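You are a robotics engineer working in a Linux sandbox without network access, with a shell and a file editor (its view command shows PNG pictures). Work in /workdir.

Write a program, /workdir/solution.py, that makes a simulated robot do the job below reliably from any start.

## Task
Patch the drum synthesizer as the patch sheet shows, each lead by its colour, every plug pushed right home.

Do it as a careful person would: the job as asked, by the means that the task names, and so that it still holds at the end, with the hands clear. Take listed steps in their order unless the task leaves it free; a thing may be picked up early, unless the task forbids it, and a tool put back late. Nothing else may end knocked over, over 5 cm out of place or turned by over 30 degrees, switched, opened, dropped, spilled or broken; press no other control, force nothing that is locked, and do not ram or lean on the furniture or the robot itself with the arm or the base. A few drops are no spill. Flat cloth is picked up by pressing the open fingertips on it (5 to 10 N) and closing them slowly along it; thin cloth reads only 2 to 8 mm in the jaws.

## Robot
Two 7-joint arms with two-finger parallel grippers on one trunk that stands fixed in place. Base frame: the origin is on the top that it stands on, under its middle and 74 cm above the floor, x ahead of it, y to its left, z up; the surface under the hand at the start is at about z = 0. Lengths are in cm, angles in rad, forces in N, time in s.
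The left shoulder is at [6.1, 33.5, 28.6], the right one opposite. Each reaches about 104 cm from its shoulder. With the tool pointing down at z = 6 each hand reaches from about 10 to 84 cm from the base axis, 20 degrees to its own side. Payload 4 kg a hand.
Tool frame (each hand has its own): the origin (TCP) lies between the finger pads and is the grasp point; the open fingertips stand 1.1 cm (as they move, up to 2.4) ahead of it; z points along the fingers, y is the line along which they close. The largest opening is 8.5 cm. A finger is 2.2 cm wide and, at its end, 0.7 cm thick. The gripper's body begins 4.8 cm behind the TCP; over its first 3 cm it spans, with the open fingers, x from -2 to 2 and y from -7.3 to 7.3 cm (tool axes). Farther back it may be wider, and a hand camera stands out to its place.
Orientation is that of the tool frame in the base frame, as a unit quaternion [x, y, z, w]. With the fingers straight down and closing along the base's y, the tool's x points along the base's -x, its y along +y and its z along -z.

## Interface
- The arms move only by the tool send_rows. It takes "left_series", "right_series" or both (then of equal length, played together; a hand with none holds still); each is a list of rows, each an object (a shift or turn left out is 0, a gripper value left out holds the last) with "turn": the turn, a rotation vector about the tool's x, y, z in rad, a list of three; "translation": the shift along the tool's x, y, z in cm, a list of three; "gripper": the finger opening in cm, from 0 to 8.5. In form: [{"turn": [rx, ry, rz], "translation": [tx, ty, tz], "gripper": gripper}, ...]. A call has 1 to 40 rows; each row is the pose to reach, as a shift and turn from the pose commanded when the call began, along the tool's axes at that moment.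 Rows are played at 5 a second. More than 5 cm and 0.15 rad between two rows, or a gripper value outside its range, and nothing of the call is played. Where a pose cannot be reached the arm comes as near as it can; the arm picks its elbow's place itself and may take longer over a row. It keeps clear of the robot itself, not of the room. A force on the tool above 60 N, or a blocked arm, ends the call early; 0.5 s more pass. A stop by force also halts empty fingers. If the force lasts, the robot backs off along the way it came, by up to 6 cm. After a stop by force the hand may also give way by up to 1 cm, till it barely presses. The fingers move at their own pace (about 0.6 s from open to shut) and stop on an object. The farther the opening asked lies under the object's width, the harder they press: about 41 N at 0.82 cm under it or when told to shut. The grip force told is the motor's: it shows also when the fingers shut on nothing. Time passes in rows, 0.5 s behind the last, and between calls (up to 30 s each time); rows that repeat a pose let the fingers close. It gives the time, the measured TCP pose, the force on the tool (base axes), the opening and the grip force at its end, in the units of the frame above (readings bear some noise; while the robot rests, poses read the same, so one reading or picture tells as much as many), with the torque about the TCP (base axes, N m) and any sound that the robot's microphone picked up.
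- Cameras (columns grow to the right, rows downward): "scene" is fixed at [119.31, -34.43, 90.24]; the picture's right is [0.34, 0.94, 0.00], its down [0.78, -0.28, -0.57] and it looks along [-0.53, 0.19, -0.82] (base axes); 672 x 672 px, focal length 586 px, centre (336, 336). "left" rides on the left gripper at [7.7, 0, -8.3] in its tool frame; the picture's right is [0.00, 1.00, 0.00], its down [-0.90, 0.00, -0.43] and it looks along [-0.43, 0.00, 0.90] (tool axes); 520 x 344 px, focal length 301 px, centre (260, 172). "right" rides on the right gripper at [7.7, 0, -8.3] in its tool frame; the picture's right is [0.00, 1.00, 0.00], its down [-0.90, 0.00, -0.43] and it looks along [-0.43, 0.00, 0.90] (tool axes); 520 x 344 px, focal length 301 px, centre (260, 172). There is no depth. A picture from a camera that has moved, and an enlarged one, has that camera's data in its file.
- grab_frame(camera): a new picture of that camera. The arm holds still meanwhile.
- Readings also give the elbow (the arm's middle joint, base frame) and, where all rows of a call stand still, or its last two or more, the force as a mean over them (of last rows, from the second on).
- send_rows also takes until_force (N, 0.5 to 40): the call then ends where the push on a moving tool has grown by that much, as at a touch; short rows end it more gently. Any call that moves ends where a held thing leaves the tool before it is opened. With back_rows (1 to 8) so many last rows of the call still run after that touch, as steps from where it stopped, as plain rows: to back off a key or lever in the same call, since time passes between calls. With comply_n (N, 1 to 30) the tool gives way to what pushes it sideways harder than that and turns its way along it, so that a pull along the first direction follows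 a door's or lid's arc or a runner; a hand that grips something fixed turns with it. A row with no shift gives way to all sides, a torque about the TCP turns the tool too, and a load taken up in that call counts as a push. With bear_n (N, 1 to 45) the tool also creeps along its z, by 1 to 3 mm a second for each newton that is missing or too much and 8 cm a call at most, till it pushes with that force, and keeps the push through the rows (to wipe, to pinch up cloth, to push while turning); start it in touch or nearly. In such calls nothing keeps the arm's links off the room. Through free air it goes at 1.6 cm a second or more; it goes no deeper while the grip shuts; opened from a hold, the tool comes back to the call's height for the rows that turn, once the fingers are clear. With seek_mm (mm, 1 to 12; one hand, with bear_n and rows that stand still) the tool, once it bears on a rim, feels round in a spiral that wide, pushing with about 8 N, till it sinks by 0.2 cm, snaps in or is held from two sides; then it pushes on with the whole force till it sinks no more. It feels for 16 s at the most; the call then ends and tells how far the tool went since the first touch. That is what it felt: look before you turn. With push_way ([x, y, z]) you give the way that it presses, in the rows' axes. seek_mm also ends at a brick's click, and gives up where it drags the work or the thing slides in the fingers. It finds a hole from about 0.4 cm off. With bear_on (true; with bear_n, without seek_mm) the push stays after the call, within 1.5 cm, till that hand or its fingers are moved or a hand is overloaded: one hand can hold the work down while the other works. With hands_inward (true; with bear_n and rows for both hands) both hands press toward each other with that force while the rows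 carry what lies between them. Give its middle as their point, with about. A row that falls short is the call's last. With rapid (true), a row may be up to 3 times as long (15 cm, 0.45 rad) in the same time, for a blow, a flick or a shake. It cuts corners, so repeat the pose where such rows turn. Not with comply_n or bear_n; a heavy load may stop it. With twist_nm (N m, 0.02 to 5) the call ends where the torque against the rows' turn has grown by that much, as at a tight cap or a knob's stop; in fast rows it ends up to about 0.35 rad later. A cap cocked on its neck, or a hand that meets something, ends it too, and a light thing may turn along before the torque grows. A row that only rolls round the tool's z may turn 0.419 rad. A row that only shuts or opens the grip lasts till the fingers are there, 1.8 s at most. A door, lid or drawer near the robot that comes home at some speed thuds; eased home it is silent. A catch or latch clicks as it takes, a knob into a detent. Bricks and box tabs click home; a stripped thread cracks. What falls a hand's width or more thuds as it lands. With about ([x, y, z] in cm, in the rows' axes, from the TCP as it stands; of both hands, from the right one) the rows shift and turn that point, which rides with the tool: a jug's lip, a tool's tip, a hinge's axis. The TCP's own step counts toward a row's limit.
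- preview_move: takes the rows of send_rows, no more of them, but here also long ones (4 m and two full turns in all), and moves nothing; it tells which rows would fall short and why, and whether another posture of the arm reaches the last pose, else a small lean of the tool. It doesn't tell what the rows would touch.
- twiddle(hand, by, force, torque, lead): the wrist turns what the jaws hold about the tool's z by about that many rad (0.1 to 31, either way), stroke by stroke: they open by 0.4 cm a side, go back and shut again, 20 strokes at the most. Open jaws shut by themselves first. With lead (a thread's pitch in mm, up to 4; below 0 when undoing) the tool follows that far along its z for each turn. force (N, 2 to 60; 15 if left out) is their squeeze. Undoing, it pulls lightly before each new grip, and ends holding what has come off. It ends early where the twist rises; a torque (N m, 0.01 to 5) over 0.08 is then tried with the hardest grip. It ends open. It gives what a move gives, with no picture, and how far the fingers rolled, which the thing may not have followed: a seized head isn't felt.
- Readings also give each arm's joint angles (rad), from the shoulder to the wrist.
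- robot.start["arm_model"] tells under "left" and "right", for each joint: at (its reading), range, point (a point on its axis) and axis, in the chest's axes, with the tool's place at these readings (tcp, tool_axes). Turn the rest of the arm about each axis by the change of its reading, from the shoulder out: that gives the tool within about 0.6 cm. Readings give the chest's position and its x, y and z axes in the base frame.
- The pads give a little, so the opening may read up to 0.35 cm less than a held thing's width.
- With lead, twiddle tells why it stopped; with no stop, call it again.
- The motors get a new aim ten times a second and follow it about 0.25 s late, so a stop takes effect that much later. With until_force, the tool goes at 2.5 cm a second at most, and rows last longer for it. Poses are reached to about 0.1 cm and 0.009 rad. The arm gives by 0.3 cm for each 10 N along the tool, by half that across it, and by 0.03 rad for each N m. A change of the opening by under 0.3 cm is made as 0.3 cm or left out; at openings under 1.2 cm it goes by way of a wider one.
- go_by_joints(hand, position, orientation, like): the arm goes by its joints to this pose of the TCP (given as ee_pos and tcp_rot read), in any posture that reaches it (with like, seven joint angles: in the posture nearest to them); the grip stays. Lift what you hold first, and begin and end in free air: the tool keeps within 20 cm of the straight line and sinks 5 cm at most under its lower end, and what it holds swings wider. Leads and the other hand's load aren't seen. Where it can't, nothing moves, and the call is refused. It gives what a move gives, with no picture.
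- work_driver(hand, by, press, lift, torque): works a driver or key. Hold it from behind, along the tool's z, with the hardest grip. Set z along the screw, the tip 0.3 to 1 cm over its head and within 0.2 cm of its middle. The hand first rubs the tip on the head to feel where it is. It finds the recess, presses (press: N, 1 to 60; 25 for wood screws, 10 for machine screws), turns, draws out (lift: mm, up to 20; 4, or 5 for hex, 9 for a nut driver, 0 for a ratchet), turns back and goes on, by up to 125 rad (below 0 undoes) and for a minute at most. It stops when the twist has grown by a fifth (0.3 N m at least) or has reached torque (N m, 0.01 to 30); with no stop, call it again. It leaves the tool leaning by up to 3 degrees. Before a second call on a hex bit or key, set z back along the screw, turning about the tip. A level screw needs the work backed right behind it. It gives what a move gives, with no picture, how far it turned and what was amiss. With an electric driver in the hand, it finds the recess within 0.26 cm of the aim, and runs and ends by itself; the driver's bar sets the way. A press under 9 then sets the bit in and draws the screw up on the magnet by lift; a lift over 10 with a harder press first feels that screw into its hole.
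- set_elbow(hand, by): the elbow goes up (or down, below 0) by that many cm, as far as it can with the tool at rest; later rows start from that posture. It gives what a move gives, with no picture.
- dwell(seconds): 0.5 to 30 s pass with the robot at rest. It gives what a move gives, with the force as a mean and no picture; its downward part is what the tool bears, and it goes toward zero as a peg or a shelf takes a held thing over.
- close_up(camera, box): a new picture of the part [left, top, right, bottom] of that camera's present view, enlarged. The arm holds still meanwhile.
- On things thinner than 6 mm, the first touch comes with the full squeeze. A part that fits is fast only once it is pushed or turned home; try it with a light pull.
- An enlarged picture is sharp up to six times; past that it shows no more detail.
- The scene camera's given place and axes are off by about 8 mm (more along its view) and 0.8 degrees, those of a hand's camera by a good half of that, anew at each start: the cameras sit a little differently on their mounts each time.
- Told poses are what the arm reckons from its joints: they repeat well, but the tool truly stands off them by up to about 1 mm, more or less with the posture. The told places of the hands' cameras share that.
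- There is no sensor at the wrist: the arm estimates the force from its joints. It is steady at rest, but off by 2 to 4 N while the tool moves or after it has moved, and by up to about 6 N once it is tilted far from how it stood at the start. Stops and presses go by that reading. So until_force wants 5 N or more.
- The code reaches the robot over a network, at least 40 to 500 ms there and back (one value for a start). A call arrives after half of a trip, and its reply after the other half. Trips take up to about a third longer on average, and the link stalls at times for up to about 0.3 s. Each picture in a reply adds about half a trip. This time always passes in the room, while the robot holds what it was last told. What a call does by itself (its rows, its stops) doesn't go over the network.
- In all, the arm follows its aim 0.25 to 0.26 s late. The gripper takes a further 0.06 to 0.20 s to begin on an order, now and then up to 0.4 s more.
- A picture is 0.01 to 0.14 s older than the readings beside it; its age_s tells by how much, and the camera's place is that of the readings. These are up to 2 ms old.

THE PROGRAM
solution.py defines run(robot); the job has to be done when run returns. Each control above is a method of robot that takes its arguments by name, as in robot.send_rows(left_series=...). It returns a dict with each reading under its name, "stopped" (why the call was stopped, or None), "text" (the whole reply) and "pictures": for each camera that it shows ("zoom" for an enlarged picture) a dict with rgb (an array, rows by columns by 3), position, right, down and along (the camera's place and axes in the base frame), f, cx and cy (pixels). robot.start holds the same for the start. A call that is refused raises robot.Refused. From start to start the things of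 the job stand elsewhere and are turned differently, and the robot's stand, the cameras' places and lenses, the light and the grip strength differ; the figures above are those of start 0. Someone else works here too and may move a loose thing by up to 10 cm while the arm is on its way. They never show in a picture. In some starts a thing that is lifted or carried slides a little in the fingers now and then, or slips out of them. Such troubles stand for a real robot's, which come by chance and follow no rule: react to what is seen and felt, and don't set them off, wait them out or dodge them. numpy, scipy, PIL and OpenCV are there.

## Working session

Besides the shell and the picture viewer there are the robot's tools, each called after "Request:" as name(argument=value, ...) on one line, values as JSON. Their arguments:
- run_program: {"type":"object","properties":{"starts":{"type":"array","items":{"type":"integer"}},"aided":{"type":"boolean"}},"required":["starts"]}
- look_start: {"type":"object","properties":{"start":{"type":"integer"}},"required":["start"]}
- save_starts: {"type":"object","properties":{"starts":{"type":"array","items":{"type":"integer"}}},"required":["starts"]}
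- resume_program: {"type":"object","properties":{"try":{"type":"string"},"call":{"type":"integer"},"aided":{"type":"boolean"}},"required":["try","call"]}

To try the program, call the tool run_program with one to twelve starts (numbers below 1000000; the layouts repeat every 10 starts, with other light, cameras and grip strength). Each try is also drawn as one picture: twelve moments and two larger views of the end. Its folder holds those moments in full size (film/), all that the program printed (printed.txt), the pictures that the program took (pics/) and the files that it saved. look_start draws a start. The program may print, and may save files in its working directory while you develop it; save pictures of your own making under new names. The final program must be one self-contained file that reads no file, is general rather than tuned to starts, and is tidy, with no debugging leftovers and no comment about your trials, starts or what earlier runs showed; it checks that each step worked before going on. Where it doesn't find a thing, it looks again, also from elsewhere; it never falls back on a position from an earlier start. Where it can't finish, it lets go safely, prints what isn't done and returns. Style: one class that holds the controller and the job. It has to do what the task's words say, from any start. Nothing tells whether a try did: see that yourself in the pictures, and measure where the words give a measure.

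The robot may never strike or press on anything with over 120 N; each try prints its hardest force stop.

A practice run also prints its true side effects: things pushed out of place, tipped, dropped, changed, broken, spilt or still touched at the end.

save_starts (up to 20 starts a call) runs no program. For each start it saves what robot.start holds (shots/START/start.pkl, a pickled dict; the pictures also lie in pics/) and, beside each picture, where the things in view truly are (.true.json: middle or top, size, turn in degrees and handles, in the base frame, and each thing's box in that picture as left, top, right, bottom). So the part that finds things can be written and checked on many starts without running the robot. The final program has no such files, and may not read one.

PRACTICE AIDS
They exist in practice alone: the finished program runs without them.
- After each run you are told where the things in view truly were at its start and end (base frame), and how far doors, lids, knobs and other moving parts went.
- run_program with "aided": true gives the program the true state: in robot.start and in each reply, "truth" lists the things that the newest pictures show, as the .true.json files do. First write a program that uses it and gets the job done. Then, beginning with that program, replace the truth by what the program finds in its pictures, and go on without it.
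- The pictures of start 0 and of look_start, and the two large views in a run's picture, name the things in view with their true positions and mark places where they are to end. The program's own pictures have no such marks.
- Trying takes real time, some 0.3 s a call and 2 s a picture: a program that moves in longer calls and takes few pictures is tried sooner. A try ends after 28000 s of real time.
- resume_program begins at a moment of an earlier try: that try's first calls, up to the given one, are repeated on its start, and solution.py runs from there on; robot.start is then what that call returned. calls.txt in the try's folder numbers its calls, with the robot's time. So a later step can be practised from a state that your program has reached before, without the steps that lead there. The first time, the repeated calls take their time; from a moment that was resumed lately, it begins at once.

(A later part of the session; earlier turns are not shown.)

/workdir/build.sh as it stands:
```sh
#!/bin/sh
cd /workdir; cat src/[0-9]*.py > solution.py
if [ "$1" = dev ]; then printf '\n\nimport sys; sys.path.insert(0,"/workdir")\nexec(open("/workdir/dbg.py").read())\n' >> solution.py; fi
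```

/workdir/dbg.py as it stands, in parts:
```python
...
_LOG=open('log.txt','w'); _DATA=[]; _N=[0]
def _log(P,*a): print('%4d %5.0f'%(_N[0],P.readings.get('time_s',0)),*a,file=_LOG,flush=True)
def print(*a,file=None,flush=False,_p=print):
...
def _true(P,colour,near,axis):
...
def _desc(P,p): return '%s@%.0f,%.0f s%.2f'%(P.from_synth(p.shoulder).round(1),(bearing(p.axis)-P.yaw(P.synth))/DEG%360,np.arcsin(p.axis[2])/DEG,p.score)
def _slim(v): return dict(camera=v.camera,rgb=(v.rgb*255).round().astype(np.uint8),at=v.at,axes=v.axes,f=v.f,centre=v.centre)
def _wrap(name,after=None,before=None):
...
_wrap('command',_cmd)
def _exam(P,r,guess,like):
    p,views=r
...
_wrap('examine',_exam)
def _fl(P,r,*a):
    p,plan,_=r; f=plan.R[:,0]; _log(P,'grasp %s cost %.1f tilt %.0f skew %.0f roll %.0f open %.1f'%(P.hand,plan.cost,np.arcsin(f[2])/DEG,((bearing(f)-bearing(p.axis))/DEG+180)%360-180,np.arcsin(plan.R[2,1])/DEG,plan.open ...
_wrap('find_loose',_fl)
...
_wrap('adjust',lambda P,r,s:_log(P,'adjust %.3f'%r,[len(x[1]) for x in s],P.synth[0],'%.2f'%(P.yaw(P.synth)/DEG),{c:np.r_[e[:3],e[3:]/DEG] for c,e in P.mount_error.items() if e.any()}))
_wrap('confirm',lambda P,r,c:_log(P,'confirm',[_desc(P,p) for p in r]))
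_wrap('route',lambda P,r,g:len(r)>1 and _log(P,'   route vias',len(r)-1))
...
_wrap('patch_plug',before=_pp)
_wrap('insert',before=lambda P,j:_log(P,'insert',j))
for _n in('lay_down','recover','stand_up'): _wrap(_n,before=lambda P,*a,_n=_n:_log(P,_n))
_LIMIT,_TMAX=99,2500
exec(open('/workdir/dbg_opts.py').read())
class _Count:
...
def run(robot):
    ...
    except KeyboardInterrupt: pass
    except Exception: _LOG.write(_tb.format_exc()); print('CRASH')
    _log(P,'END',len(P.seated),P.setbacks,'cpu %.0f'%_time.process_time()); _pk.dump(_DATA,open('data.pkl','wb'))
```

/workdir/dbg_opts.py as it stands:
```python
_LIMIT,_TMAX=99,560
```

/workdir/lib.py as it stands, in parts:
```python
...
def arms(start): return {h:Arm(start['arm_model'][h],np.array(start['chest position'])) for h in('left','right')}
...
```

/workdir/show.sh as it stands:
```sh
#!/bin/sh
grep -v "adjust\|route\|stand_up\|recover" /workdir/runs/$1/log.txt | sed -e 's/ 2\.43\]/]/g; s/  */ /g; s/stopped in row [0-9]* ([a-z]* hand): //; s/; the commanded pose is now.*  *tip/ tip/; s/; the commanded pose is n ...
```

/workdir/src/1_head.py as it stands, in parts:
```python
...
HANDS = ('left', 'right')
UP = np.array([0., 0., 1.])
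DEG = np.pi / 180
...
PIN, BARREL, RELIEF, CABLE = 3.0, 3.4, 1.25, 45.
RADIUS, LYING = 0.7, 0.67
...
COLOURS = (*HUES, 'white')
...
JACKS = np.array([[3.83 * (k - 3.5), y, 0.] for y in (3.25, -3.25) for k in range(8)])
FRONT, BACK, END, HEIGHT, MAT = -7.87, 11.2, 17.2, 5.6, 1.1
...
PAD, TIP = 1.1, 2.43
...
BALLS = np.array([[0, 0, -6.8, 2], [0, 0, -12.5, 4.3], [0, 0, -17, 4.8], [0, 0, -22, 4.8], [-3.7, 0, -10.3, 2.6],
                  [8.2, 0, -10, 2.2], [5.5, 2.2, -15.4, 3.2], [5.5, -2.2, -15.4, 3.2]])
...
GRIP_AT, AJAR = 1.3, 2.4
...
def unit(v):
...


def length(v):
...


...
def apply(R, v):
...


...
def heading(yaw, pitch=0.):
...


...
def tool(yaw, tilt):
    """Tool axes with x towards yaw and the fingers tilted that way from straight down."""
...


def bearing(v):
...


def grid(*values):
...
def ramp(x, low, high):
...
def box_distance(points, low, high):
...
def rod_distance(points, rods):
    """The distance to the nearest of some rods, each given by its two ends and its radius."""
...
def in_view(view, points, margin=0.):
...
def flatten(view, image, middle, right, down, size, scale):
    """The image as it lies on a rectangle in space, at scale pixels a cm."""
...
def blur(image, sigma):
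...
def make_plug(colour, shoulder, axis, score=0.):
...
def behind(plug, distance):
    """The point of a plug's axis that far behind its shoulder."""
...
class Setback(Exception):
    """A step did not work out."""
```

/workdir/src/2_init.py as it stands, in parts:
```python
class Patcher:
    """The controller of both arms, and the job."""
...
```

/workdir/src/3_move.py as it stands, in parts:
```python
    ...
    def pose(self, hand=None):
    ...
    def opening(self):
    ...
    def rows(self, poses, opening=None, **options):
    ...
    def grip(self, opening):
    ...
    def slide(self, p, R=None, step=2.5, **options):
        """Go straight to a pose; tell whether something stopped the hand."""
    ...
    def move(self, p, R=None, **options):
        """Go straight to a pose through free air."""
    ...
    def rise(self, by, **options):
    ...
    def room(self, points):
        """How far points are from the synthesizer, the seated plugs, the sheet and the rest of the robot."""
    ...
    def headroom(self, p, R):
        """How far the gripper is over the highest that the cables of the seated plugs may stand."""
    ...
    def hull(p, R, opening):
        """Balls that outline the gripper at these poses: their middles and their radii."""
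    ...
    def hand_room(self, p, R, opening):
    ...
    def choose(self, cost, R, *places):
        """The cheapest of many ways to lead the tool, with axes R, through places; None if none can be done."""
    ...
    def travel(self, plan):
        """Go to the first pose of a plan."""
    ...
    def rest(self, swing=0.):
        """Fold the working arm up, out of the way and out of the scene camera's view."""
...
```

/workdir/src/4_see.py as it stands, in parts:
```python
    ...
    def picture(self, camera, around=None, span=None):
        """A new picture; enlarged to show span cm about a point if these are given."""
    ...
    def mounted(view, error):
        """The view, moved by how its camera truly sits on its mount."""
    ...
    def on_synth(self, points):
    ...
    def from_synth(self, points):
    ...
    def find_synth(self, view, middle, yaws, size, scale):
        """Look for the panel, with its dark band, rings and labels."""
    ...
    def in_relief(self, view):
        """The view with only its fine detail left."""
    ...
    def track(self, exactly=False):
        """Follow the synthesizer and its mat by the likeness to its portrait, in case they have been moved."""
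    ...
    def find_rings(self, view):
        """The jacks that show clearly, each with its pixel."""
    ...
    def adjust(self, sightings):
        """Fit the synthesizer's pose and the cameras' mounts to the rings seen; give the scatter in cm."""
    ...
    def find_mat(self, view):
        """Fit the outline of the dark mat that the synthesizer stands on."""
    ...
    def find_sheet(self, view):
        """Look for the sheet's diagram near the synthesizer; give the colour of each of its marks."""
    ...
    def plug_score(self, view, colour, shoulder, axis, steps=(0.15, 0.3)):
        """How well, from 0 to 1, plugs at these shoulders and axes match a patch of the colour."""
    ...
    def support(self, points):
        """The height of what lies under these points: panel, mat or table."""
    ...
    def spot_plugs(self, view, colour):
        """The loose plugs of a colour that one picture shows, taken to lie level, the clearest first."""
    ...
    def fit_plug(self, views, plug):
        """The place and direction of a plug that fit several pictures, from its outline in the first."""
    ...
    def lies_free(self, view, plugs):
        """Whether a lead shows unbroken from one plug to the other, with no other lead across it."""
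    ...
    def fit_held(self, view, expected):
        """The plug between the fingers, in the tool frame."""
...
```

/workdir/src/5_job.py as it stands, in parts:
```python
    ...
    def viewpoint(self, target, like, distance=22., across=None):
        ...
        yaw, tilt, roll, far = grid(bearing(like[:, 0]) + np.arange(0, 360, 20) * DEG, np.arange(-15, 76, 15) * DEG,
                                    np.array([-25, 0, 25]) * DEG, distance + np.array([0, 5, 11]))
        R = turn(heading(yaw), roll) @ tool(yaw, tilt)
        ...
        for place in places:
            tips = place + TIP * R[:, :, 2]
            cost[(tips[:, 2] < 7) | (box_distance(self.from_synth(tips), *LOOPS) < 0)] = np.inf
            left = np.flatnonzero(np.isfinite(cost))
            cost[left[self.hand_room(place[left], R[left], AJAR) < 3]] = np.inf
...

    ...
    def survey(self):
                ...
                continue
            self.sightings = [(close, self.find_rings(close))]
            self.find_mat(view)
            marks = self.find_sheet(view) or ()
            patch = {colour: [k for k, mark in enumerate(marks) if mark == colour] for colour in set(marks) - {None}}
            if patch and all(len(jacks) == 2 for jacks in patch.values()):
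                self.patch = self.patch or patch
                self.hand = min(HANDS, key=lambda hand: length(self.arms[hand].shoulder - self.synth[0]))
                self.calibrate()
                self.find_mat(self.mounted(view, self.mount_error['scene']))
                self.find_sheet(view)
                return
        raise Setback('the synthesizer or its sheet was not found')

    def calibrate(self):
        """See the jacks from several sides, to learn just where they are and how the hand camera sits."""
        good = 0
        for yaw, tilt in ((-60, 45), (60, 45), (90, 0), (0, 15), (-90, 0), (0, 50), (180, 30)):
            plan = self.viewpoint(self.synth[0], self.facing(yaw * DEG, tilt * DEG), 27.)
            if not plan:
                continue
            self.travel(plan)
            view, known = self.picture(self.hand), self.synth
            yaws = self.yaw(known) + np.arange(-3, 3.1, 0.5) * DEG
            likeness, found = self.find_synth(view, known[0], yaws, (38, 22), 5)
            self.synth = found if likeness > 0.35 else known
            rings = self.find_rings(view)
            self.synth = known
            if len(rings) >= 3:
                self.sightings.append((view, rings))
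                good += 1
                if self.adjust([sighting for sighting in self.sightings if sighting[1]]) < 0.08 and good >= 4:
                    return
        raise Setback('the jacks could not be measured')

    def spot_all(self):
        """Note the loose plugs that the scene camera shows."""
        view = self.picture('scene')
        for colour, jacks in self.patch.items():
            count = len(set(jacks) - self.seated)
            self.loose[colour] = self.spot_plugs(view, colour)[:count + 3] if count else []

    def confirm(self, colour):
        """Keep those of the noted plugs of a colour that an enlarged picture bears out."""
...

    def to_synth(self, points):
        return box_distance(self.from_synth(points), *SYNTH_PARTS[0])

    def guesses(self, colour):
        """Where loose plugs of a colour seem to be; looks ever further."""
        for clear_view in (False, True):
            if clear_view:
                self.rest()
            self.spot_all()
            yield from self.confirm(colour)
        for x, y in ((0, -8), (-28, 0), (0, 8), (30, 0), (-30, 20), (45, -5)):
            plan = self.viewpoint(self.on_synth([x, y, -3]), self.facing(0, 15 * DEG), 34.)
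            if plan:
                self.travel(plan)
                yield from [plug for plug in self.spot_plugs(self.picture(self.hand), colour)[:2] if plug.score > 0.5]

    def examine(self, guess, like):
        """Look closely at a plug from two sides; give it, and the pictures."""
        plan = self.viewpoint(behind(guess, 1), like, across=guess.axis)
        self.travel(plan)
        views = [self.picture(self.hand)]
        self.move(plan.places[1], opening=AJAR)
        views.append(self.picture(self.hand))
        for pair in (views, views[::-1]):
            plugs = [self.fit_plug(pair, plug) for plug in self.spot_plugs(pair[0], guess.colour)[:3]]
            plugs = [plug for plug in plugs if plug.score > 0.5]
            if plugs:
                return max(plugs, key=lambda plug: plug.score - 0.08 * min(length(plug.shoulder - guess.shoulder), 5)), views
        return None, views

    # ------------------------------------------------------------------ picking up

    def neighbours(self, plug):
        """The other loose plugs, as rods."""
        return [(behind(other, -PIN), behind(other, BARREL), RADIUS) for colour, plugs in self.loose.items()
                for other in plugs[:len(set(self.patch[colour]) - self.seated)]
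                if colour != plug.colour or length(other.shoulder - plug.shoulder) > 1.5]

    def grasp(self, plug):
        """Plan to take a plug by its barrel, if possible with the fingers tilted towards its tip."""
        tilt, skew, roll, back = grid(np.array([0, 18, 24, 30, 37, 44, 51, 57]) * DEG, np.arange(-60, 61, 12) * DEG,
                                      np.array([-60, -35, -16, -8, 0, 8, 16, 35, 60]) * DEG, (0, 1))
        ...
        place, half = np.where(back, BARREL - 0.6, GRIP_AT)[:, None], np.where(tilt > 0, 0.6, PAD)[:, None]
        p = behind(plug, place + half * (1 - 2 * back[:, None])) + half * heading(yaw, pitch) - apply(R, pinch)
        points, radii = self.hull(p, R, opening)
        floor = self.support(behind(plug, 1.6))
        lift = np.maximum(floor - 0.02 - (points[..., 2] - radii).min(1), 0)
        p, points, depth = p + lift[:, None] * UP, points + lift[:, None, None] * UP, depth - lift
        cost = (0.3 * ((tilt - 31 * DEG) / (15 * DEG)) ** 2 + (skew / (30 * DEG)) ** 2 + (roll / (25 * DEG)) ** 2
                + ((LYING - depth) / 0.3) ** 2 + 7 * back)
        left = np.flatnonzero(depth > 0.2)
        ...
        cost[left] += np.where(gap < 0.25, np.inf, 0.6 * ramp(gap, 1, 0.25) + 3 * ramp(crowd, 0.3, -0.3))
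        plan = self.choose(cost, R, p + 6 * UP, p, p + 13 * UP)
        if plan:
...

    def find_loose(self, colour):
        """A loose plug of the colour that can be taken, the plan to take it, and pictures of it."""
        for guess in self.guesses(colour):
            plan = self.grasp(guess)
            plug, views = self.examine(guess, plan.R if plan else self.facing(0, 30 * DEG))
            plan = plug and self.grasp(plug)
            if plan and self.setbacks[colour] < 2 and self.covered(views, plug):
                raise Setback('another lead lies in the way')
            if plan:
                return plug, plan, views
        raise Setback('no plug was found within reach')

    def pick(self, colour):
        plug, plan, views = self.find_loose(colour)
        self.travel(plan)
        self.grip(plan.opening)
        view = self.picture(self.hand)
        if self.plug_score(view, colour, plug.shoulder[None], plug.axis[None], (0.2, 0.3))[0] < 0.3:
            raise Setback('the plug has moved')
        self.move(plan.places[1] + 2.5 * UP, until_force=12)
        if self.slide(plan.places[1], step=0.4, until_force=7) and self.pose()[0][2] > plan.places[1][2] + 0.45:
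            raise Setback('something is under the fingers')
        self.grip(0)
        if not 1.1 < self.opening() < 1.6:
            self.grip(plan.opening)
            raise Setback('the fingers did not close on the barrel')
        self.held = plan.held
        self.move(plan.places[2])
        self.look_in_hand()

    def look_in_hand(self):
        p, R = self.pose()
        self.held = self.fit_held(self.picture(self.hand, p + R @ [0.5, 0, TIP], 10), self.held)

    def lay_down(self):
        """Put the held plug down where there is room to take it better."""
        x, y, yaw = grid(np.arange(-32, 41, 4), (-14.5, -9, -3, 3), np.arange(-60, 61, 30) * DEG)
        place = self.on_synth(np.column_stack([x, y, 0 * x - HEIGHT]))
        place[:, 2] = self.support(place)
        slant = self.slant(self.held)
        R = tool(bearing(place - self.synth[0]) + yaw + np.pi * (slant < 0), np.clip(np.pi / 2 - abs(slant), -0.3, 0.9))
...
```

```bash
cd /workdir && python3 - <<'EOF'
def sub(f,a,b,count=1):
    s=open(f).read(); assert a in s,(f,a); open(f,'w').write(s.replace(a,b,count))
def between(f,a,b,new):
    s=open(f).read(); i=s.index(a); j=s.index(b,i) if b else len(s); open(f,'w').write(s[:i]+new+s[j:])
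J='src/5_job.py'
sub(J,"distance + np.array([0, 5, 11]))","distance + np.arange(0, 25, 6))")
sub(J,"""            tips = place + TIP * R[:, :, 2]
            cost[(tips[:, 2] < 7) | (box_distance(self.from_synth(tips), *LOOPS) < 0)] = np.inf
""","""            cost[self.headroom(place, R) < -1] = np.inf
""")
between(J,"            self.sightings = [(close","    def to_synth(",'''            marks = self.find_sheet(view) or ()
            self.patch = {colour: [k for k, mark in enumerate(marks) if mark == colour] for colour in COLOURS if colour in marks}
            self.hand = min(HANDS, key=lambda hand: length(self.arms[hand].shoulder - self.synth[0]))
            if self.patch and all(len(jacks) == 2 for jacks in self.patch.values()) and self.calibrate(close):
                view, close = (self.mounted(taken, self.mount_error['scene']) for taken in (view, close))
                self.find_mat(view)
                self.find_sheet(view)
                right, back, _ = self.synth[1].T
                self.portrait = flatten(close, blur(self.in_relief(close).grey, 1), self.synth[0], right, -back, (35, 22), 6)
                return
        raise Setback('the synthesizer or its sheet was not found')

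    def calibrate(self, close):
        """See the jacks from several sides, to learn just where they are and how the cameras sit."""
        sightings = [(close, self.find_rings(close))]
        for yaw, tilt in ((-60, 45), (60, 45), (90, 0), (0, 15), (-90, 0), (0, 50), (180, 30)):
            plan = self.viewpoint(self.synth[0], self.facing(yaw * DEG, tilt * DEG), 27.)
            if not plan:
                continue
            self.travel(plan)
            view, known = self.picture(self.hand), self.synth
            yaws = self.yaw(known) + np.arange(-3, 3.1, 0.5) * DEG
            likeness, found = self.find_synth(view, known[0], yaws, (38, 22), 5)
            self.synth = found if likeness > 0.35 else known
            sightings = [(seen, rings) for seen, rings in (*sightings, (view, self.find_rings(view))) if len(rings) >= 3]
            self.synth = known
            if sightings and self.adjust(sightings) < 0.08 and len(sightings) >= 5:
                return True
        return False

    def free_jacks(self, colour):
        return [jack for jack in self.patch[colour] if jack not in self.seated]

    def spot(self, view, colour):
        """Note where a lead's loose plugs are, or last were if they are hidden; tell whether it lies free."""
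        count, found, closer = len(self.free_jacks(colour)), [], []
        for guess in self.spot_plugs(view, colour)[:count + 2]:
            if len(found) < count and not any(in_view(close, guess.shoulder, 100) for close in closer):
                closer.append(self.picture('scene', behind(guess, 10), 42))
                found += self.apart([plug for plug in self.spot_plugs(closer[-1], colour) if plug.score > 0.72], found)
        self.loose[colour] = (found + self.apart(self.loose[colour], found))[:count]
        return len(found) > 1 and self.lies_free(closer[-1], found[:2])

    @staticmethod
    def apart(plugs, others):
        return [plug for plug in plugs if all(length(behind(plug, 1.6) - behind(other, 1.6)) > 1.4 for other in others)]

''')
between(J,"    def guesses(self","    # ------------------------------------------------------------------ picking up",'''    def guesses(self, colour):
        """Where loose plugs of a colour seem to be, the easiest to take first; looks ever further."""
        def trouble(plug):
            plan = self.grasp(plug)
            return (plan.cost if plan else 20) + 0.4 * self.to_synth(plug.shoulder)

        yield from sorted(self.loose[colour], key=trouble)
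        self.rest()
        self.track()
        view = self.picture('scene')
        self.spot(view, colour)
        yield from self.loose[colour]
        for x, y in ((24, 0), (-26, 0), (0, -10), (0, 8), (-30, 22), (42, -5)):
            target = self.on_synth([x, y, -3])
            plan = self.viewpoint(target, self.facing(0, 15 * DEG), 36.)
            if plan:
                self.travel(plan)
                plugs = self.spot_plugs(self.picture(self.hand, target, 40), colour)
                yield from [plug for plug in plugs[:2] if plug.score > 0.6]
        yield from self.spot_plugs(view, colour)[:3]

    def examine(self, guess, like):
        """Look closely at a plug from two sides."""
        plan = self.viewpoint(behind(guess, 1), like, across=guess.axis)
        if not plan:
            return None
        self.travel(plan)
        views = [self.picture(self.hand, behind(guess, 1), 24)]
        self.move(plan.places[1], opening=AJAR)
        views.append(self.picture(self.hand, behind(guess, 1), 24))
        for pair in (views, views[::-1]):
            plugs = [self.fit_plug(pair, plug) for plug in self.spot_plugs(pair[0], guess.colour)[:3]]
            plugs = [plug for plug in plugs if plug.score > (0.68 if self.setbacks[guess.colour] < 2 else 0.56)]
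            if plugs:
                return max(plugs, key=lambda plug: plug.score - 0.1 * min(length(plug.shoulder - guess.shoulder), 5))
        return None

''')
between(J,"    def neighbours(self","    def grasp(",'''    def neighbours(self, plug):
        """The other loose plugs, as rods."""
        others = [other for colour, plugs in self.loose.items()
                  for other in (self.apart(plugs, [plug]) if colour == plug.colour else plugs)]
        return [(behind(other, -PIN), behind(other, BARREL), RADIUS) for other in others]

''')
sub(J,"""        p = behind(plug, place + half * (1 - 2 * back[:, None])) + half * heading(yaw, pitch) - apply(R, pinch)
        points, radii = self.hull(p, R, opening)
        floor = self.support(behind(plug, 1.6))
""","""        # Closing askew, the fingers swing the plug round the point where they touch its tail.
        ahead = ((0.8 + RADIUS * abs(np.sin(skew))) / np.cos(skew) - 0.8)[:, None]
        p = behind(plug, place + half * (1 - 2 * back[:, None]) - ahead) + half * heading(yaw, pitch) - apply(R, pinch)
        points, radii = self.hull(p, R, opening)
        floor = min(self.support(behind(plug, 1.6)), behind(plug, 1.6)[2] - 0.4)
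""")
sub(J,"""                + ((LYING - depth) / 0.3) ** 2 + 7 * back)""","""                + ((LYING - depth) / 0.3) ** 2 + 7 * back + self.setbacks[plug.colour] * self.rng.random(len(p)))""")
sub(J,"plan = self.choose(cost, R, p + 6 * UP, p, p + 13 * UP)","plan = self.choose(cost, R, p + np.maximum(-self.headroom(p, R), 6)[:, None] * UP, p, p + 11 * UP)")
between(J,"    def find_loose(self",None,'''    def find_loose(self, colour):
        """A loose plug of the colour that can be taken, and the plan to take it."""
        found = []
        for guess in self.guesses(colour):
            if self.apart([guess], found):
                plan = self.grasp(guess)
                plug = self.examine(guess, plan.R if plan else self.facing(0, 30 * DEG))
                self.loose[colour] = self.apart(self.loose[colour], [guess, plug or guess]) + [plug] * bool(plug)
                plan = plug and self.grasp(plug)
                if plan:
                    return plug, plan
                found += self.apart([plug] * bool(plug), found)
            if len(found) == len(self.free_jacks(colour)):
                raise Setback('its plug lies where it cannot be taken')
        raise Setback('no plug was found within reach')

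    def pick(self, colour):
        plug, plan = self.find_loose(colour)
        _, low, high = plan.places
        self.travel(plan)
        self.move(low + 6 * UP, until_force=10)
        self.grip(plan.opening)
        view = self.picture(self.hand)
        if self.plug_score(view, colour, plug.shoulder[None], plug.axis[None], (0.2, 0.3))[0] < 0.3:
            raise Setback('the plug has moved')
        self.move(low + 2.5 * UP, until_force=12)
        if self.slide(low - 0.15 * UP, step=0.4, until_force=7) and self.pose()[0][2] > low[2] + 0.5:
            raise Setback('something is under the fingers')
        self.grip(0)
        if not self.on_barrel():
            self.grip(plan.opening)
            raise Setback('the fingers did not close on the barrel')
        self.held, self.loose[colour] = plan.held, self.apart(self.loose[colour], [plug])
        self.move(high)

    def on_barrel(self):
        return 1.1 < self.opening() < 1.6

    def look_in_hand(self):
        """Measure the held plug, and make sure that it is held well enough to be plugged in."""
        p, R = self.pose()
        self.held = self.fit_held(self.picture(self.hand, p + R @ [0.5, 0, TIP], 10), self.held)
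        if not (self.on_barrel() and self.slant(self.held) > -0.1 and 0.75 < self.grip_place(self.held) < 2.4):
            raise Setback('the plug has to be taken anew')

    def lay_down(self):
        """Put the held plug down beside the synthesizer, where there is room to take it better."""
        x, side, y, yaw = grid((25, 29, 33), (-1, 1), (-9, -4, 1, 6), np.arange(-60, 61, 30) * DEG)
        place = self.on_synth(np.column_stack([x * side, y, 0 * x]))
        place[:, 2] = self.support(place)
        slant = self.slant(self.held)
        R = tool(bearing(place - self.synth[0]) + yaw + np.pi * (slant < 0), np.clip(np.pi / 2 - abs(slant), -0.3, 0.9))
        p = place - R @ behind(self.held, GRIP_AT)
        points, radii = self.hull(p, R, AJAR)
        ends = p[:, None] + np.array([behind(self.held, -PIN), behind(self.held, BARREL)]) @ R.swapaxes(1, 2)
        p[:, 2] += place[:, 2] + np.maximum(0.2 - (points[..., 2] - radii).min(1), 0.7 - ends[..., 2].min(1))
        leads = [(tip, tip + 4 * (rear - tip), radius) for tip, rear, radius in self.neighbours(self.held)]
        cost = yaw ** 2 + 0.1 * length(place - self.pose()[0]) + 4 * ramp(rod_distance(place, leads), 6, 2)
        cost[self.hand_room(p, R, AJAR) < 1] = np.inf
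        if self.anchor is not None:
            cost[length(place - self.anchor) > CABLE - 12] = np.inf
        plan = self.choose(cost, R, p + 14 * UP, p)
        self.travel(plan)
        self.slide(plan.places[1], until_force=7)
        self.loose[self.held.colour].append(make_plug(self.held.colour, plan.places[1] + plan.R @ self.held.shoulder,
                                                      unit(plan.R @ self.held.axis * [1, 1, 0])))
        self.let_go()

    def let_go(self):
        self.held = None
        self.grip(AJAR)
        self.rise(6, step=1.5)

    # ------------------------------------------------------------------ plugging in

    def stand_up(self, jack):
        """Swing the plug in the fingers till it points nearly along them, its tail on the synthesizer's edge."""
        self.track()
        place = self.grip_place(self.held)
        pinch, tail, edge = behind(self.held, place), min(3., BARREL + RELIEF - 0.3 - place), -PAD - 0.2
        slant = np.arcsin(min((pinch[0] - edge) / tail, 0.85))
        last, slant = pinch[2] - tail * np.cos(slant), min(0.85 * slant, self.slant(self.held))
        axis = np.array([np.sin(slant), 0, np.cos(slant)])
        expected = make_plug(self.held.colour, pinch + place * axis, axis)
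        x, tilt = grid(np.arange(-14, 14.1, 1.), np.arange(17, 36, 3) * DEG)
        R, corner = self.facing(0 * x, tilt), self.on_synth(np.column_stack([x, 0 * x + FRONT, 0 * x]))
        first, end = corner - R @ [edge, 0, TIP + 0.7], corner - R @ [edge, 0, last]
        gap = self.hand_room(end + 0.8 * R[:, :, 0], R, self.opening())
        cost = 3 * tilt + 0.05 * abs(x - JACKS[jack, 0]) + 0.02 * length(corner - self.pose()[0]) + 0.3 * ramp(abs(x), 10, 14)
        cost += 0.5 * ramp(rod_distance(corner, [(a, a + UP, 0) for a in self.on_synth(JACKS[list(self.seated)])]), 6, 4.5)
        cost[(gap < 0.7) | ((end + R @ behind(expected, -PIN))[:, 2] < self.mat[0][2] + 0.45)] = np.inf
        plan = self.choose(cost, R, first + self.synth[1] @ [0, -5, 12], first, end)
        self.travel(plan)
        _, first, end = plan.places
        self.move(first + 4 * UP, until_force=12)
        self.move(first, until_force=12)
        stopped = self.slide(end, step=0.35, until_force=30)
        for _ in range(2):
            lag = end - self.pose()[0]
            if not stopped and length(lag) > 0.35:
                stopped = self.slide(self.aim[self.hand][0] + 0.7 * lag, step=0.35, until_force=15)
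        self.held = expected
        self.slide(end + plan.R @ [0.8, 0, -0.5], step=0.5)
        self.move(first + self.synth[1] @ [0, -2, 13])
        self.look_in_hand()

    def upright(self, jack):
        """Plan to bring the held plug straight down into a jack, and to rise from there over the cables."""
        R = tool(np.arange(0, 360, 15) * DEG, -self.slant(self.held))
        home = self.on_synth(JACKS[jack]) - R @ self.held.shoulder
        points, radii = self.hull(home, R, AJAR)
        gap = (self.room(points[:, 6:]) - radii[6:]).min(1)
        cost = np.where(gap < 0, np.inf, ramp(gap, 1.2, 0))
        return self.choose(cost, R, home + 13 * UP, home, home + 22 * UP) or self.choose(cost, R, home + 13 * UP, home)

    def tip_height(self):
        p, R = self.pose()
        return (p + R @ behind(self.held, -PIN))[2] - self.synth[0][2]

    def insert(self, jack):
        """Bring the held plug into its jack; if it doesn't snap home, draw it back."""
        self.track()
        plan = self.upright(jack)
        if not plan:
            return False
        self.travel(plan)
        self.move(plan.places[1] + (PIN + 2.5) * UP, until_force=10)
        self.look_in_hand()
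        R = tool(bearing(plan.R[:, 0]), -self.slant(self.held))
        home = self.on_synth(JACKS[jack]) - R @ self.held.shoulder
        self.sounds.discard('snap')
        self.slide(home + (PIN + 1.1) * UP, R, step=1, until_force=10)
        self.slide(home + (PIN - 1.5) * UP, step=0.25, until_force=6)
        if self.tip_height() > -0.7:
            self.rows([self.aim[self.hand]] * 2, bear_n=15, seek_mm=7, push_way=(-UP @ R).tolist())
        if self.tip_height() < -0.7 and self.push_home():
            return True
        self.move(plan.places[0], step=1.5)
        self.look_in_hand()
        return False

    def push_home(self):
        for force in (28, 40):
            if 'snap' not in self.sounds:
                depth = max(self.tip_height() + PIN, 0) + 0.3 + force / 25
                self.slide(self.aim[self.hand][0] - depth * UP, step=0.3, until_force=force)
        return 'snap' in self.sounds

    # ------------------------------------------------------------------ the job

    def patch_plug(self, colour):
        """Bring one loose plug of the colour into one of its jacks."""
        mate = self.seated.intersection(self.patch[colour])
        self.anchor = None
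        self.pick(colour)
        self.anchor = self.on_synth(JACKS[mate.pop()]) + 5 * UP if mate else None
        jack = min(self.free_jacks(colour), key=lambda jack: length(self.on_synth(JACKS[jack]) - self.pose()[0]))
        self.look_in_hand()
        for _ in range(3):
            self.stand_up(jack)
            if self.slant(self.held) > 36 * DEG:
                self.stand_up(jack)
            if self.insert(jack):
                self.seated.add(jack)
                self.anchor = None
                return self.let_go()
        raise Setback('the plug did not go into its jack')

    def recover(self):
        """Get the hand free and empty."""
        try:
            self.slide(self.aim[self.hand][0] + max(0., 19 - self.pose()[0][2]) * UP, step=1.5, until_force=20)
            if self.held:
                self.lay_down()
        except (Setback, self.robot.Refused):
            self.held = None
            self.slide(self.aim[self.hand][0] * [1, 1, 0], until_force=6)
            self.grip(AJAR)
            self.slide(self.aim[self.hand][0] + 6 * UP)
        self.anchor = None
        self.grip(AJAR)

    def next_colour(self):
        """The lead to work on: one that is half done, else the nearest that lies free; those that give trouble wait."""
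        ranks = {colour: (self.setbacks[colour] // 3, len(self.free_jacks(colour))) for colour in self.patch
                 if self.free_jacks(colour) and self.setbacks[colour] < 9}
        self.track()
        view, choice = self.picture('scene'), []
        for colour in ranks:
            if ranks[colour] == min(ranks.values()):
                free = self.spot(view, colour)
                choice.append((not free, min((self.to_synth(plug.shoulder) for plug in self.loose[colour]), default=50), colour))
        return min(choice)[2] if choice else None

    def patch_all(self):
        while colour := self.next_colour():
            try:
                if self.setbacks[colour] % 2 == 0 < self.setbacks[colour]:
                    self.rest()
                    self.track(exactly=True)
                    self.find_sheet(self.picture('scene'))
                self.patch_plug(colour)
                self.setbacks[colour] = 0
            except (Setback, self.robot.Refused) as setback:
                print(f'{colour} lead: {setback}')
                self.setbacks[colour] += 1
                self.recover()

    def run(self):
        try:
            for self.hand in HANDS:
                self.slide(self.aim[self.hand][0] + 10 * UP, opening=AJAR)
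            self.survey()
            self.patch_all()
            self.rest()
        except (Setback, self.robot.Refused) as setback:
            print(f'Stopped: {setback}.')
        left = [colour for colour in self.patch if self.free_jacks(colour)]
        print('All leads are patched.' if self.patch and not left else f'Not patched: {", ".join(left) or "any lead"}.')


def run(robot):
    Patcher(robot).run()
''')
EOF
./build.sh && python3 t6.py >/dev/null && python3 t7.py && cat > t14.py <<'EOF'
from t7 import *
ALL={0,13,1,10,2,12,3,11,4,14,5,15}
for s in (0,1,4,5):
    P,T=world(s)
    for be in (15,25,35,43):
        ax=np.array([np.sin(be*DEG),0,np.cos(be*DEG)]); P.held=make_plug('red',np.array([-0.1,0,TIP])+1.3*ax,ax); out=[]
        for j in sorted(ALL):
            P.seated=ALL-{j}; pl=P.upright(j)
            out.append('%d:'%j+('--' if not pl else '%.1f@%.0f%s'%(pl.cost,(bearing(pl.R[:,0])-P.yaw(P.synth))/DEG%360,'' if len(pl.places)==3 else '!')))
        print(s,be,' '.join(out))
EOF
python3 t14.py
```

```text
0 right b 0.7 | b 0.7 | o 0.3 | o 0.3 | r 0.3 | r 0.3 | w 0.4 | w 0.4 | y 1.2 | y 0.6 0.1s
1 left b 2.2(51,24,0,0) | b 3.2(57,24,0,0) | g 1.6(37,12,0,0) | o 2.0(51,-24,0,0) | o 3.4(57,-36,0,0) | r -- | r 5.2(30,-60,0,0) | w 8.7(57,-60,0,0) | w -- | y 2.0(24,24,0,0) | y 1.3 0.1s
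2 right b 0.8 | b 0.8 | o 0.5 | o 0.3 | r 1.1 | r 0.3 | w 0.5 | w 1.0 | y 1.1 | y 0.6 0.1s
3 right b 0.7 | b 0.8 | o 0.4 | o 0.6 | r 1.0 | r 0.4 | w 0.4 | w 0.6 | y 0.8 | y 0.6 0.1s
4 right b 0.6 | b 0.6 | o 4.1(37,-48,0,0) | o 5.2(44,-60,0,0) | r -- | r 0.6 | w 4.5(44,-24,-8,0) | w 3.8(44,-48,0,0) | y 0.9 | y 0.5 0.1s
5 right b 0.7 | b 0.7 | o 0.4 | o 0.6 | r 1.8(18,12,0,0) | r 0.5 | w 0.3 | w 0.4 | y 0.6 | y 0.6 0.1s
6 right b 0.7 | b 0.7 | o 0.6 | o 1.3 | r 1.1 | r 0.3 | w 0.4 | w 0.4 | y 2.0(24,36,0,0) | y 0.6 0.1s
7 right b 0.8 | b 0.8 | o 0.5 | o 1.2 | r -- | r 0.8 | w 0.6 | w 1.1 | y 0.6 | y 0.6 0.0s
8 right b 0.7 | b 0.7 | o 0.3 | o 0.3 | r 0.7 | r 0.3 | w 0.6 | w 0.9 | y 2.0(24,36,0,0) | y 0.6 0.1s
9 left b 2.2(51,24,0,0) | b 3.4(57,36,0,0) | g 1.6(51,12,0,0) | o 10.1(24,48,0,1) | o 5.0(37,-60,0,0) | r -- | r 4.7(30,-60,0,0) | w 5.3(51,-60,0,0) | w 12.4(57,60,0,1) | y 2.4(37,0,-8,0) | y 1.2 0.1s
0 15 0:0.2@345 1:0.2@345 2:0.2@345 3:0.2@345 4:0.2@345 5:0.2@330 10:0.3@345 11:0.2@360 12:0.2@360 13:0.2@360 14:0.2@360 15:0.2@360
0 25 0:0.2@345 1:0.2@345 2:0.2@345 3:0.2@345 4:0.3@345 5:0.3@345 10:0.3@360 11:0.3@360 12:0.3@360 13:0.3@360 14:0.3@360 15:0.3@360
0 35 0:0.4@345 1:0.5@15 2:0.5@15 3:0.3@360 4:0.3@360 5:0.3@360 10:0.5@345 11:0.5@345 12:0.5@345 13:0.3@360 14:0.3@360 15:0.3@360
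0 43 0:0.9@15 1:0.9@15 2:0.9@15 3:0.5@360 4:0.5@360 5:0.5@360 10:0.5@345 11:0.5@345 12:0.5@345 13:0.5@360 14:0.5@360 15:0.5@360
1 15 0:0.4@15 1:0.3@15 2:0.3@15 3:0.3@15 4:0.3@15 5:0.3@46 10:0.3@15 11:0.4@15 12:0.4@15 13:0.4@15 14:0.4@15 15:0.3@46
1 25 0:0.3@15 1:0.3@15 2:0.4@15 3:0.4@15 4:0.4@15 5:0.4@15 10:0.4@15 11:0.4@15 12:0.4@15 13:0.4@15 14:0.6@15 15:0.5@46
1 35 0:0.6@15 1:0.6@15 2:0.6@15 3:0.6@0 4:0.6@15 5:0.5@60 10:0.9@76 11:0.9@90 12:0.8@90 13:0.8@90 14:0.8@90 15:0.7@60
1 43 0:1.0@15 1:1.0@15 2:0.9@76 3:0.9@0 4:0.8@15 5:0.7@76 10:1.0@346 11:0.9@90 12:0.8@90 13:0.8@90 14:0.8@90 15:0.8@90
4 15 0:0.8@16 1:0.3@0 2:0.3@0 3:0.3@346 4:0.2@346 5:0.2@346 10:0.4@16 11:0.3@0 12:0.3@0 13:0.3@0 14:0.3@346 15:0.2@346
4 25 0:0.3@0 1:0.3@0 2:0.3@346 3:0.3@346 4:0.2@346 5:0.2@346 10:0.3@0 11:0.3@0 12:0.3@0 13:0.3@346 14:0.3@346 15:0.3@0
4 35 0:0.5@346 1:0.6@16 2:0.6@16 3:0.3@0 4:0.3@0 5:0.3@330 10:0.5@346 11:0.4@346 12:0.4@346 13:0.3@0 14:0.3@0 15:0.3@0
4 43 0:0.9@346 1:1.0@16 2:1.0@16 3:0.5@0 4:0.5@0 5:0.5@330 10:0.5@346 11:0.5@346 12:0.5@346 13:0.5@346 14:0.5@346 15:0.5@0
5 15 0:0.3@344 1:0.3@344 2:0.2@344 3:0.2@344 4:0.2@344 5:0.2@344 10:0.3@360 11:0.3@360 12:0.3@344 13:0.3@360 14:0.2@360 15:0.2@360
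5 25 0:0.3@344 1:0.3@344 2:0.2@344 3:0.2@344 4:0.2@344 5:0.2@344 10:0.3@360 11:0.3@360 12:0.3@360 13:0.3@360 14:0.3@360 15:0.3@360
5 35 0:0.5@344 1:0.5@14 2:0.5@14 3:0.3@360 4:0.3@360 5:0.3@360 10:0.5@344 11:0.5@344 12:0.5@344 13:0.3@360 14:0.3@360 15:0.3@360
5 43 0:0.9@14 1:0.9@14 2:0.9@14 3:0.5@360 4:0.5@360 5:0.5@360 10:0.5@344 11:0.5@344 12:0.5@344 13:0.5@360 14:0.5@360 15:0.5@360
```

```bash
cd /workdir && python3 - <<'EOF'
def sub(f,a,b,count=1):
    s=open(f).read(); assert a in s,(f,a); open(f,'w').write(s.replace(a,b,count))
def between(f,a,b,new):
    s=open(f).read(); i=s.index(a); j=s.index(b,i) if b else len(s); open(f,'w').write(s[:i]+new+s[j:])
J='src/5_job.py'
sub(J,"""        cost = np.where(gap < 0, np.inf, ramp(gap, 1.2, 0))
""","""        cables = [(at + 4 * UP, at + 14 * UP, 0) for at in self.on_synth(JACKS[list(self.seated)])]
        crowd = ramp(rod_distance(points[:, -len(BALLS):], cables) - BALLS[:, 3], 4, -2).mean(1)
        cost = np.where(gap < 0, np.inf, 0.7 * ramp(gap, 0.7, 0) + 2 * crowd)
""")
D='dbg.py'
between(D,"def _exam(","def _fl(",'''_V=[None]
_wrap('fit_plug',before=lambda P,views,p:_V.__setitem__(0,views))
def _exam(P,p,guess,like):
    views=_V[0] or []; _V[0]=None
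    t=_true(P,guess.colour,(p or guess).shoulder,(p or guess).axis)
    _DATA.append(('lying',guess,p,t,[_slim(v) for v in views],(P.synth,P.mat,P.sheet)))
    if not p: return _log(P,'examine: none; guess',_desc(P,guess),'' if not t else 'true '+_desc(P,t))
    _log(P,'examine',_desc(P,p),'off %.1f'%length(p.shoulder-guess.shoulder),'' if not t else 'ERR %.2f'%length(behind(p,.8)-behind(t,.8)))
_wrap('examine',_exam)
''')
sub(D,"p,plan,_=r;","p,plan=r;")
sub(D,"""_wrap('confirm',lambda P,r,c:_log(P,'confirm',[_desc(P,p) for p in r]))""","""_wrap('spot',lambda P,r,v,c:_log(P,'spot',c,'free' if r else '',[_desc(P,p) for p in P.loose[c]]))
_S=[None]
_wrap('track',lambda P,r,**k:_S[0] is not P.synth and _log(P,'TRACK moved',P.synth[0]-_S[0][0],'%.1f'%((P.yaw(P.synth)-P.yaw(_S[0]))/DEG)),lambda P,**k:_S.__setitem__(0,P.synth))
_wrap('upright',lambda P,r,j:_log(P,'insert',j,r and 'yaw %.0f cost %.1f'%((bearing(r.R[:,0])-P.yaw(P.synth))/DEG%360,r.cost)))
def _leap(P,r,*a):
    F=length(np.array(P.readings[P.hand+'_wrist_force']))
    if F>9: _log(P,'   FORCE %.0f after leap'%F,P.from_synth(P.pose()[0]).round(0) if P.synth else '')
_wrap('leap',_leap)""")
sub(D,"_wrap('insert',before=lambda P,j:_log(P,'insert',j))\n","")
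sub(D,"for _n in('lay_down','recover','stand_up')","for _n in('lay_down','recover','stand_up','rest')")
sub(D,"""    except Exception: _LOG.write(_tb.format_exc()); print('CRASH')
""","""    except Exception: _LOG.write(_tb.format_exc()); print('CRASH')
    if _FINAL:
      try:
        P.rest(); V=[P.picture('scene',P.synth[0],36)]
        for yaw,tilt in((180,30),(90,0),(-90,0)):
            pl=P.viewpoint(P.synth[0],P.facing(yaw*DEG,tilt*DEG),36.)
            if pl: P.travel(pl); V.append(P.picture(P.hand,P.synth[0],26))
        _DATA.append(('final',P.seated,P.patch,None,[_slim(v) for v in V],(P.synth,P.mat,P.sheet))); P.rest()
      except Exception: _LOG.write(_tb.format_exc())
""")
sub(D,"_LIMIT,_TMAX=99,2500\n","_LIMIT,_TMAX,_FINAL=99,2500,True\n")
EOF
echo "_LIMIT,_TMAX,_FINAL=99,170,True" > dbg_opts.py; ./build.sh; python3 t14.py | sed -n '2p;4p;6p;10p'; ./build.sh dev
```

```text
0 25 0:0.7@135 1:1.1@90 2:1.1@90 3:1.1@90 4:1.0@15 5:0.3@15 10:1.5@345 11:1.5@345 12:1.4@30 13:1.2@345 14:1.0@345 15:0.3@360
0 43 0:0.8@135 1:0.9@90 2:0.9@90 3:1.0@105 4:0.7@15 5:0.4@15 10:1.5@345 11:1.5@345 12:1.2@345 13:1.0@345 14:0.7@15 15:0.3@360
1 25 0:1.3@60 1:1.1@76 2:0.8@76 3:0.7@76 4:0.6@90 5:0.3@60 10:1.0@270 11:0.9@270 12:0.9@270 13:0.9@270 14:0.8@76 15:0.4@60
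4 25 0:1.2@90 1:1.1@90 2:1.1@90 3:1.1@90 4:1.0@16 5:0.4@16 10:1.7@16 11:1.5@346 12:1.4@30 13:1.2@346 14:1.0@346 15:0.3@346
```

Request:
run_program(starts=[1], aided=true)

```text
start 1: the program ran to its end; ended at 236 s after 123 calls; force stops 0; side effects: none; picture: runs/018_start1/film.png
truly, at the start (base frame, cm): red jack lead middle [84.6, 5.4, 0.4]; red jack plug middle [86.9, 20.2, 0.7], turned 179.0 degrees; red jack plug middle [82.7, 20.2, 0.7], turned 179.0 degrees; blue jack lead middle [17.9, 23.2, 1.4]; blue jack plug middle [20.1, 38.0, 1.8], turned 180.0 degrees; blue jack plug middle [15.9, 38.0, 1.8], turned 180.0 degrees; yellow jack lead middle [37.9, 23.0, 1.4]; yellow jack plug middle [40.1, 37.9, 1.8], turned 180.0 degrees; yellow jack plug middle [35.9, 37.9, 1.8], turned 180.0 degrees; white jack lead middle [96.4, -5.0, 0.3]; white jack plug middle [100.9, 9.3, 0.7], turned 171.0 degrees; white jack plug middle [96.8, 10.0, 0.7], turned 171.0 degrees; orange jack lead middle [89.7, 13.9, 0.3]; orange jack plug middle [98.7, 24.9, 0.7], turned 153.0 degrees; orange jack plug middle [96.0, 28.3, 0.7], turned 149.0 degrees; green jack lead middle [27.9, 23.1, 1.4]
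truly, at the end (base frame, cm): red jack lead middle [84.6, 21.7, 1.2]; red jack plug middle [90.2, 35.7, 0.7], turned -32.0 degrees; red jack plug middle [82.5, 35.6, 0.7], turned 16.0 degrees; blue jack lead middle [17.9, 23.2, 1.4]; blue jack plug middle [20.1, 38.0, 1.8], turned 180.0 degrees; blue jack plug middle [15.9, 38.0, 1.8], turned 180.0 degrees; yellow jack lead middle [37.9, 23.0, 1.4]; yellow jack plug middle [40.1, 37.9, 1.8], turned 180.0 degrees; yellow jack plug middle [35.9, 37.9, 1.8], turned 180.0 degrees; white jack lead middle [56.8, 16.5, 4.9]; white jack plug middle [81.8, 14.9, 1.5], turned 78.0 degrees; white jack plug middle [34.8, 18.3, 2.1], turned -41.0 degrees; orange jack lead middle [87.4, 14.8, 0.3]; orange jack plug middle [97.5, 25.7, 0.7], turned 143.0 degrees; orange jack plug middle [95.5, 27.4, 0.7], turned 140.0 degrees; green jack lead middle [27.9, 23.1, 1.4]
red lead: the plug has to be taken anew
white lead: the plug has to be taken anew
red lead: the plug has to be taken anew
```

```bash
cd /workdir; ./show.sh 018_start1 170
```

```text
4 rest
7 rest
33 spot red free ['[-21.5 5.6 -6.1]@270,0 s1.00', '[-25.7 5.6 -6.1]@269,0 s1.00']
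33 spot orange ['[-35.2 -2.5 -6.1]@239,0 s1.00', '[-37.9 0.8 -6.1]@244,0 s1.00']
33 spot yellow free ['[25.8 -12. -4.9]@271,0 s1.00', '[21.5 -12. -4.9]@270,0 s1.00']
33 spot green free ['[35.9 -12. -4.9]@270,0 s1.00', '[31.6 -12. -4.9]@269,0 s1.00']
33 spot blue free ['[41.8 -12. -4.9]@271,0 s1.00', '[45.9 -12. -4.9]@270,0 s1.00']
33 spot white free ['[-36. 16. -6.1]@259,0 s1.00', '[-40. 16.5 -6.1]@262,0 s1.00']
33 ===== red []
49 examine [-25.5 5.5 -6.1]@269,-3 s0.99 off 0.3 ERR 0.13
49 grasp left cost 4.5 tilt 27 skew -60 roll 0 open 7.6
65 held b49 s0.09 B[0.32] y-0.03 sc0.28 w1.36 | true b58 s-0.85 B[0.1] TIPERR [0.71 -0.01 0.91]
red lead: the plug has to be taken anew
69 lay_down
82 spot red ['[-20.4 -9.7 -6.1]@269,0 s1.00', '[-21.5 5.6 -6.1]@270,0 s1.00']
82 spot orange ['[-37.9 0.8 -6.1]@243,0 s0.99', '[-35.2 -2.5 -6.1]@239,0 s1.00']
82 spot yellow ['[21.6 -12.1 -4.9]@270,0 s1.00', '[25.8 -12. -4.9]@270,0 s1.00']
82 spot green ['[35.9 -12. -4.9]@270,0 s1.00', '[31.6 -12. -4.9]@270,0 s1.00']
82 spot blue ['[45.9 -12. -4.9]@269,0 s1.00', '[41.6 -12. -4.9]@269,0 s1.00']
82 spot white free ['[-36. 16. -6.1]@260,0 s1.00', '[-40. 16.6 -6.1]@263,0 s1.00']
82 ===== white []
97 examine [-35.6 15.6 -6.]@260,-3 s1.00 off 0.5 ERR 0.13
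97 grasp left cost 12.0 tilt 54 skew -120 roll 0 open 7.6
118 held b-143 s-0.58 B[-1.1 1.24] y0.08 sc0.34 w1.32 | true b-144 s-0.57 B[-1.1 1.4] TIPERR [-0.01 0.12 -0.14]
white lead: the plug has to be taken anew
122 lay_down
135 stop touch 7 tip 2.60 [24.3 5.7 1.2] w1.32
140 spot red free ['[-25.2 -9.2 -6.1]@261,0 s1.00', '[-19.9 -9.2 -6.1]@276,0 s1.00']
140 spot orange ['[-36.8 0.1 -6.1]@233,0 s1.00', '[-34.9 -1.5 -6.1]@230,0 s1.00']
140 spot yellow ['[21.6 -12. -4.9]@270,0 s1.00', '[25.8 -12. -4.9]@270,0 s1.00']
140 spot green free ['[35.8 -12. -4.9]@270,0 s1.00', '[31.7 -12. -4.9]@270,0 s1.00']
140 spot blue free ['[45.9 -12. -4.9]@269,0 s1.00', '[41.7 -12. -4.9]@269,0 s1.00']
140 spot white ['[-18.3 13.1 -6.1]@3,0 s0.86', '[-40. 16.6 -6.1]@263,0 s1.00']
140 ===== red []
156 examine [-25. -9.2 -6.1]@260,-4 s0.99 off 0.2 ERR 0.15
156 grasp left cost 2.4 tilt 26 skew -36 roll 0 open 4.3
173 held b64 s0.04 B[0.5] y0.11 sc0.52 w1.36 | true b64 s0.40 B[0.37] TIPERR [-0.19 0.18 -0.15]
red lead: the plug has to be taken anew
177 lay_down
191 spot red ['[-21. -9.9 -6.1]@286,0 s1.00', '[-19.9 -9.2 -6.1]@276,0 s1.00']
191 spot orange ['[-36.8 0.1 -6.1]@233,0 s1.00', '[-34.9 -1.5 -6.1]@230,0 s1.00']
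191 spot yellow ['[21.6 -12. -4.9]@270,0 s1.00', '[25.8 -12.1 -4.9]@270,0 s0.99']
191 spot green ['[35.8 -12. -4.9]@270,0 s1.00', '[31.7 -12. -4.9]@270,0 s1.00']
191 spot blue ['[45.9 -12. -4.9]@269,0 s1.00', '[41.7 -12. -4.9]@270,0 s1.00']
191 spot white ['[-18.3 13.1 -6.1]@3,0 s0.86', '[-40. 16.6 -6.1]@263,0 s1.00']
191 rest
231 rest
236 END 0 {'red': 2, 'orange': 0, 'yellow': 0, 'green': 0, 'blue': 0, 'white': 1} cpu 16
```

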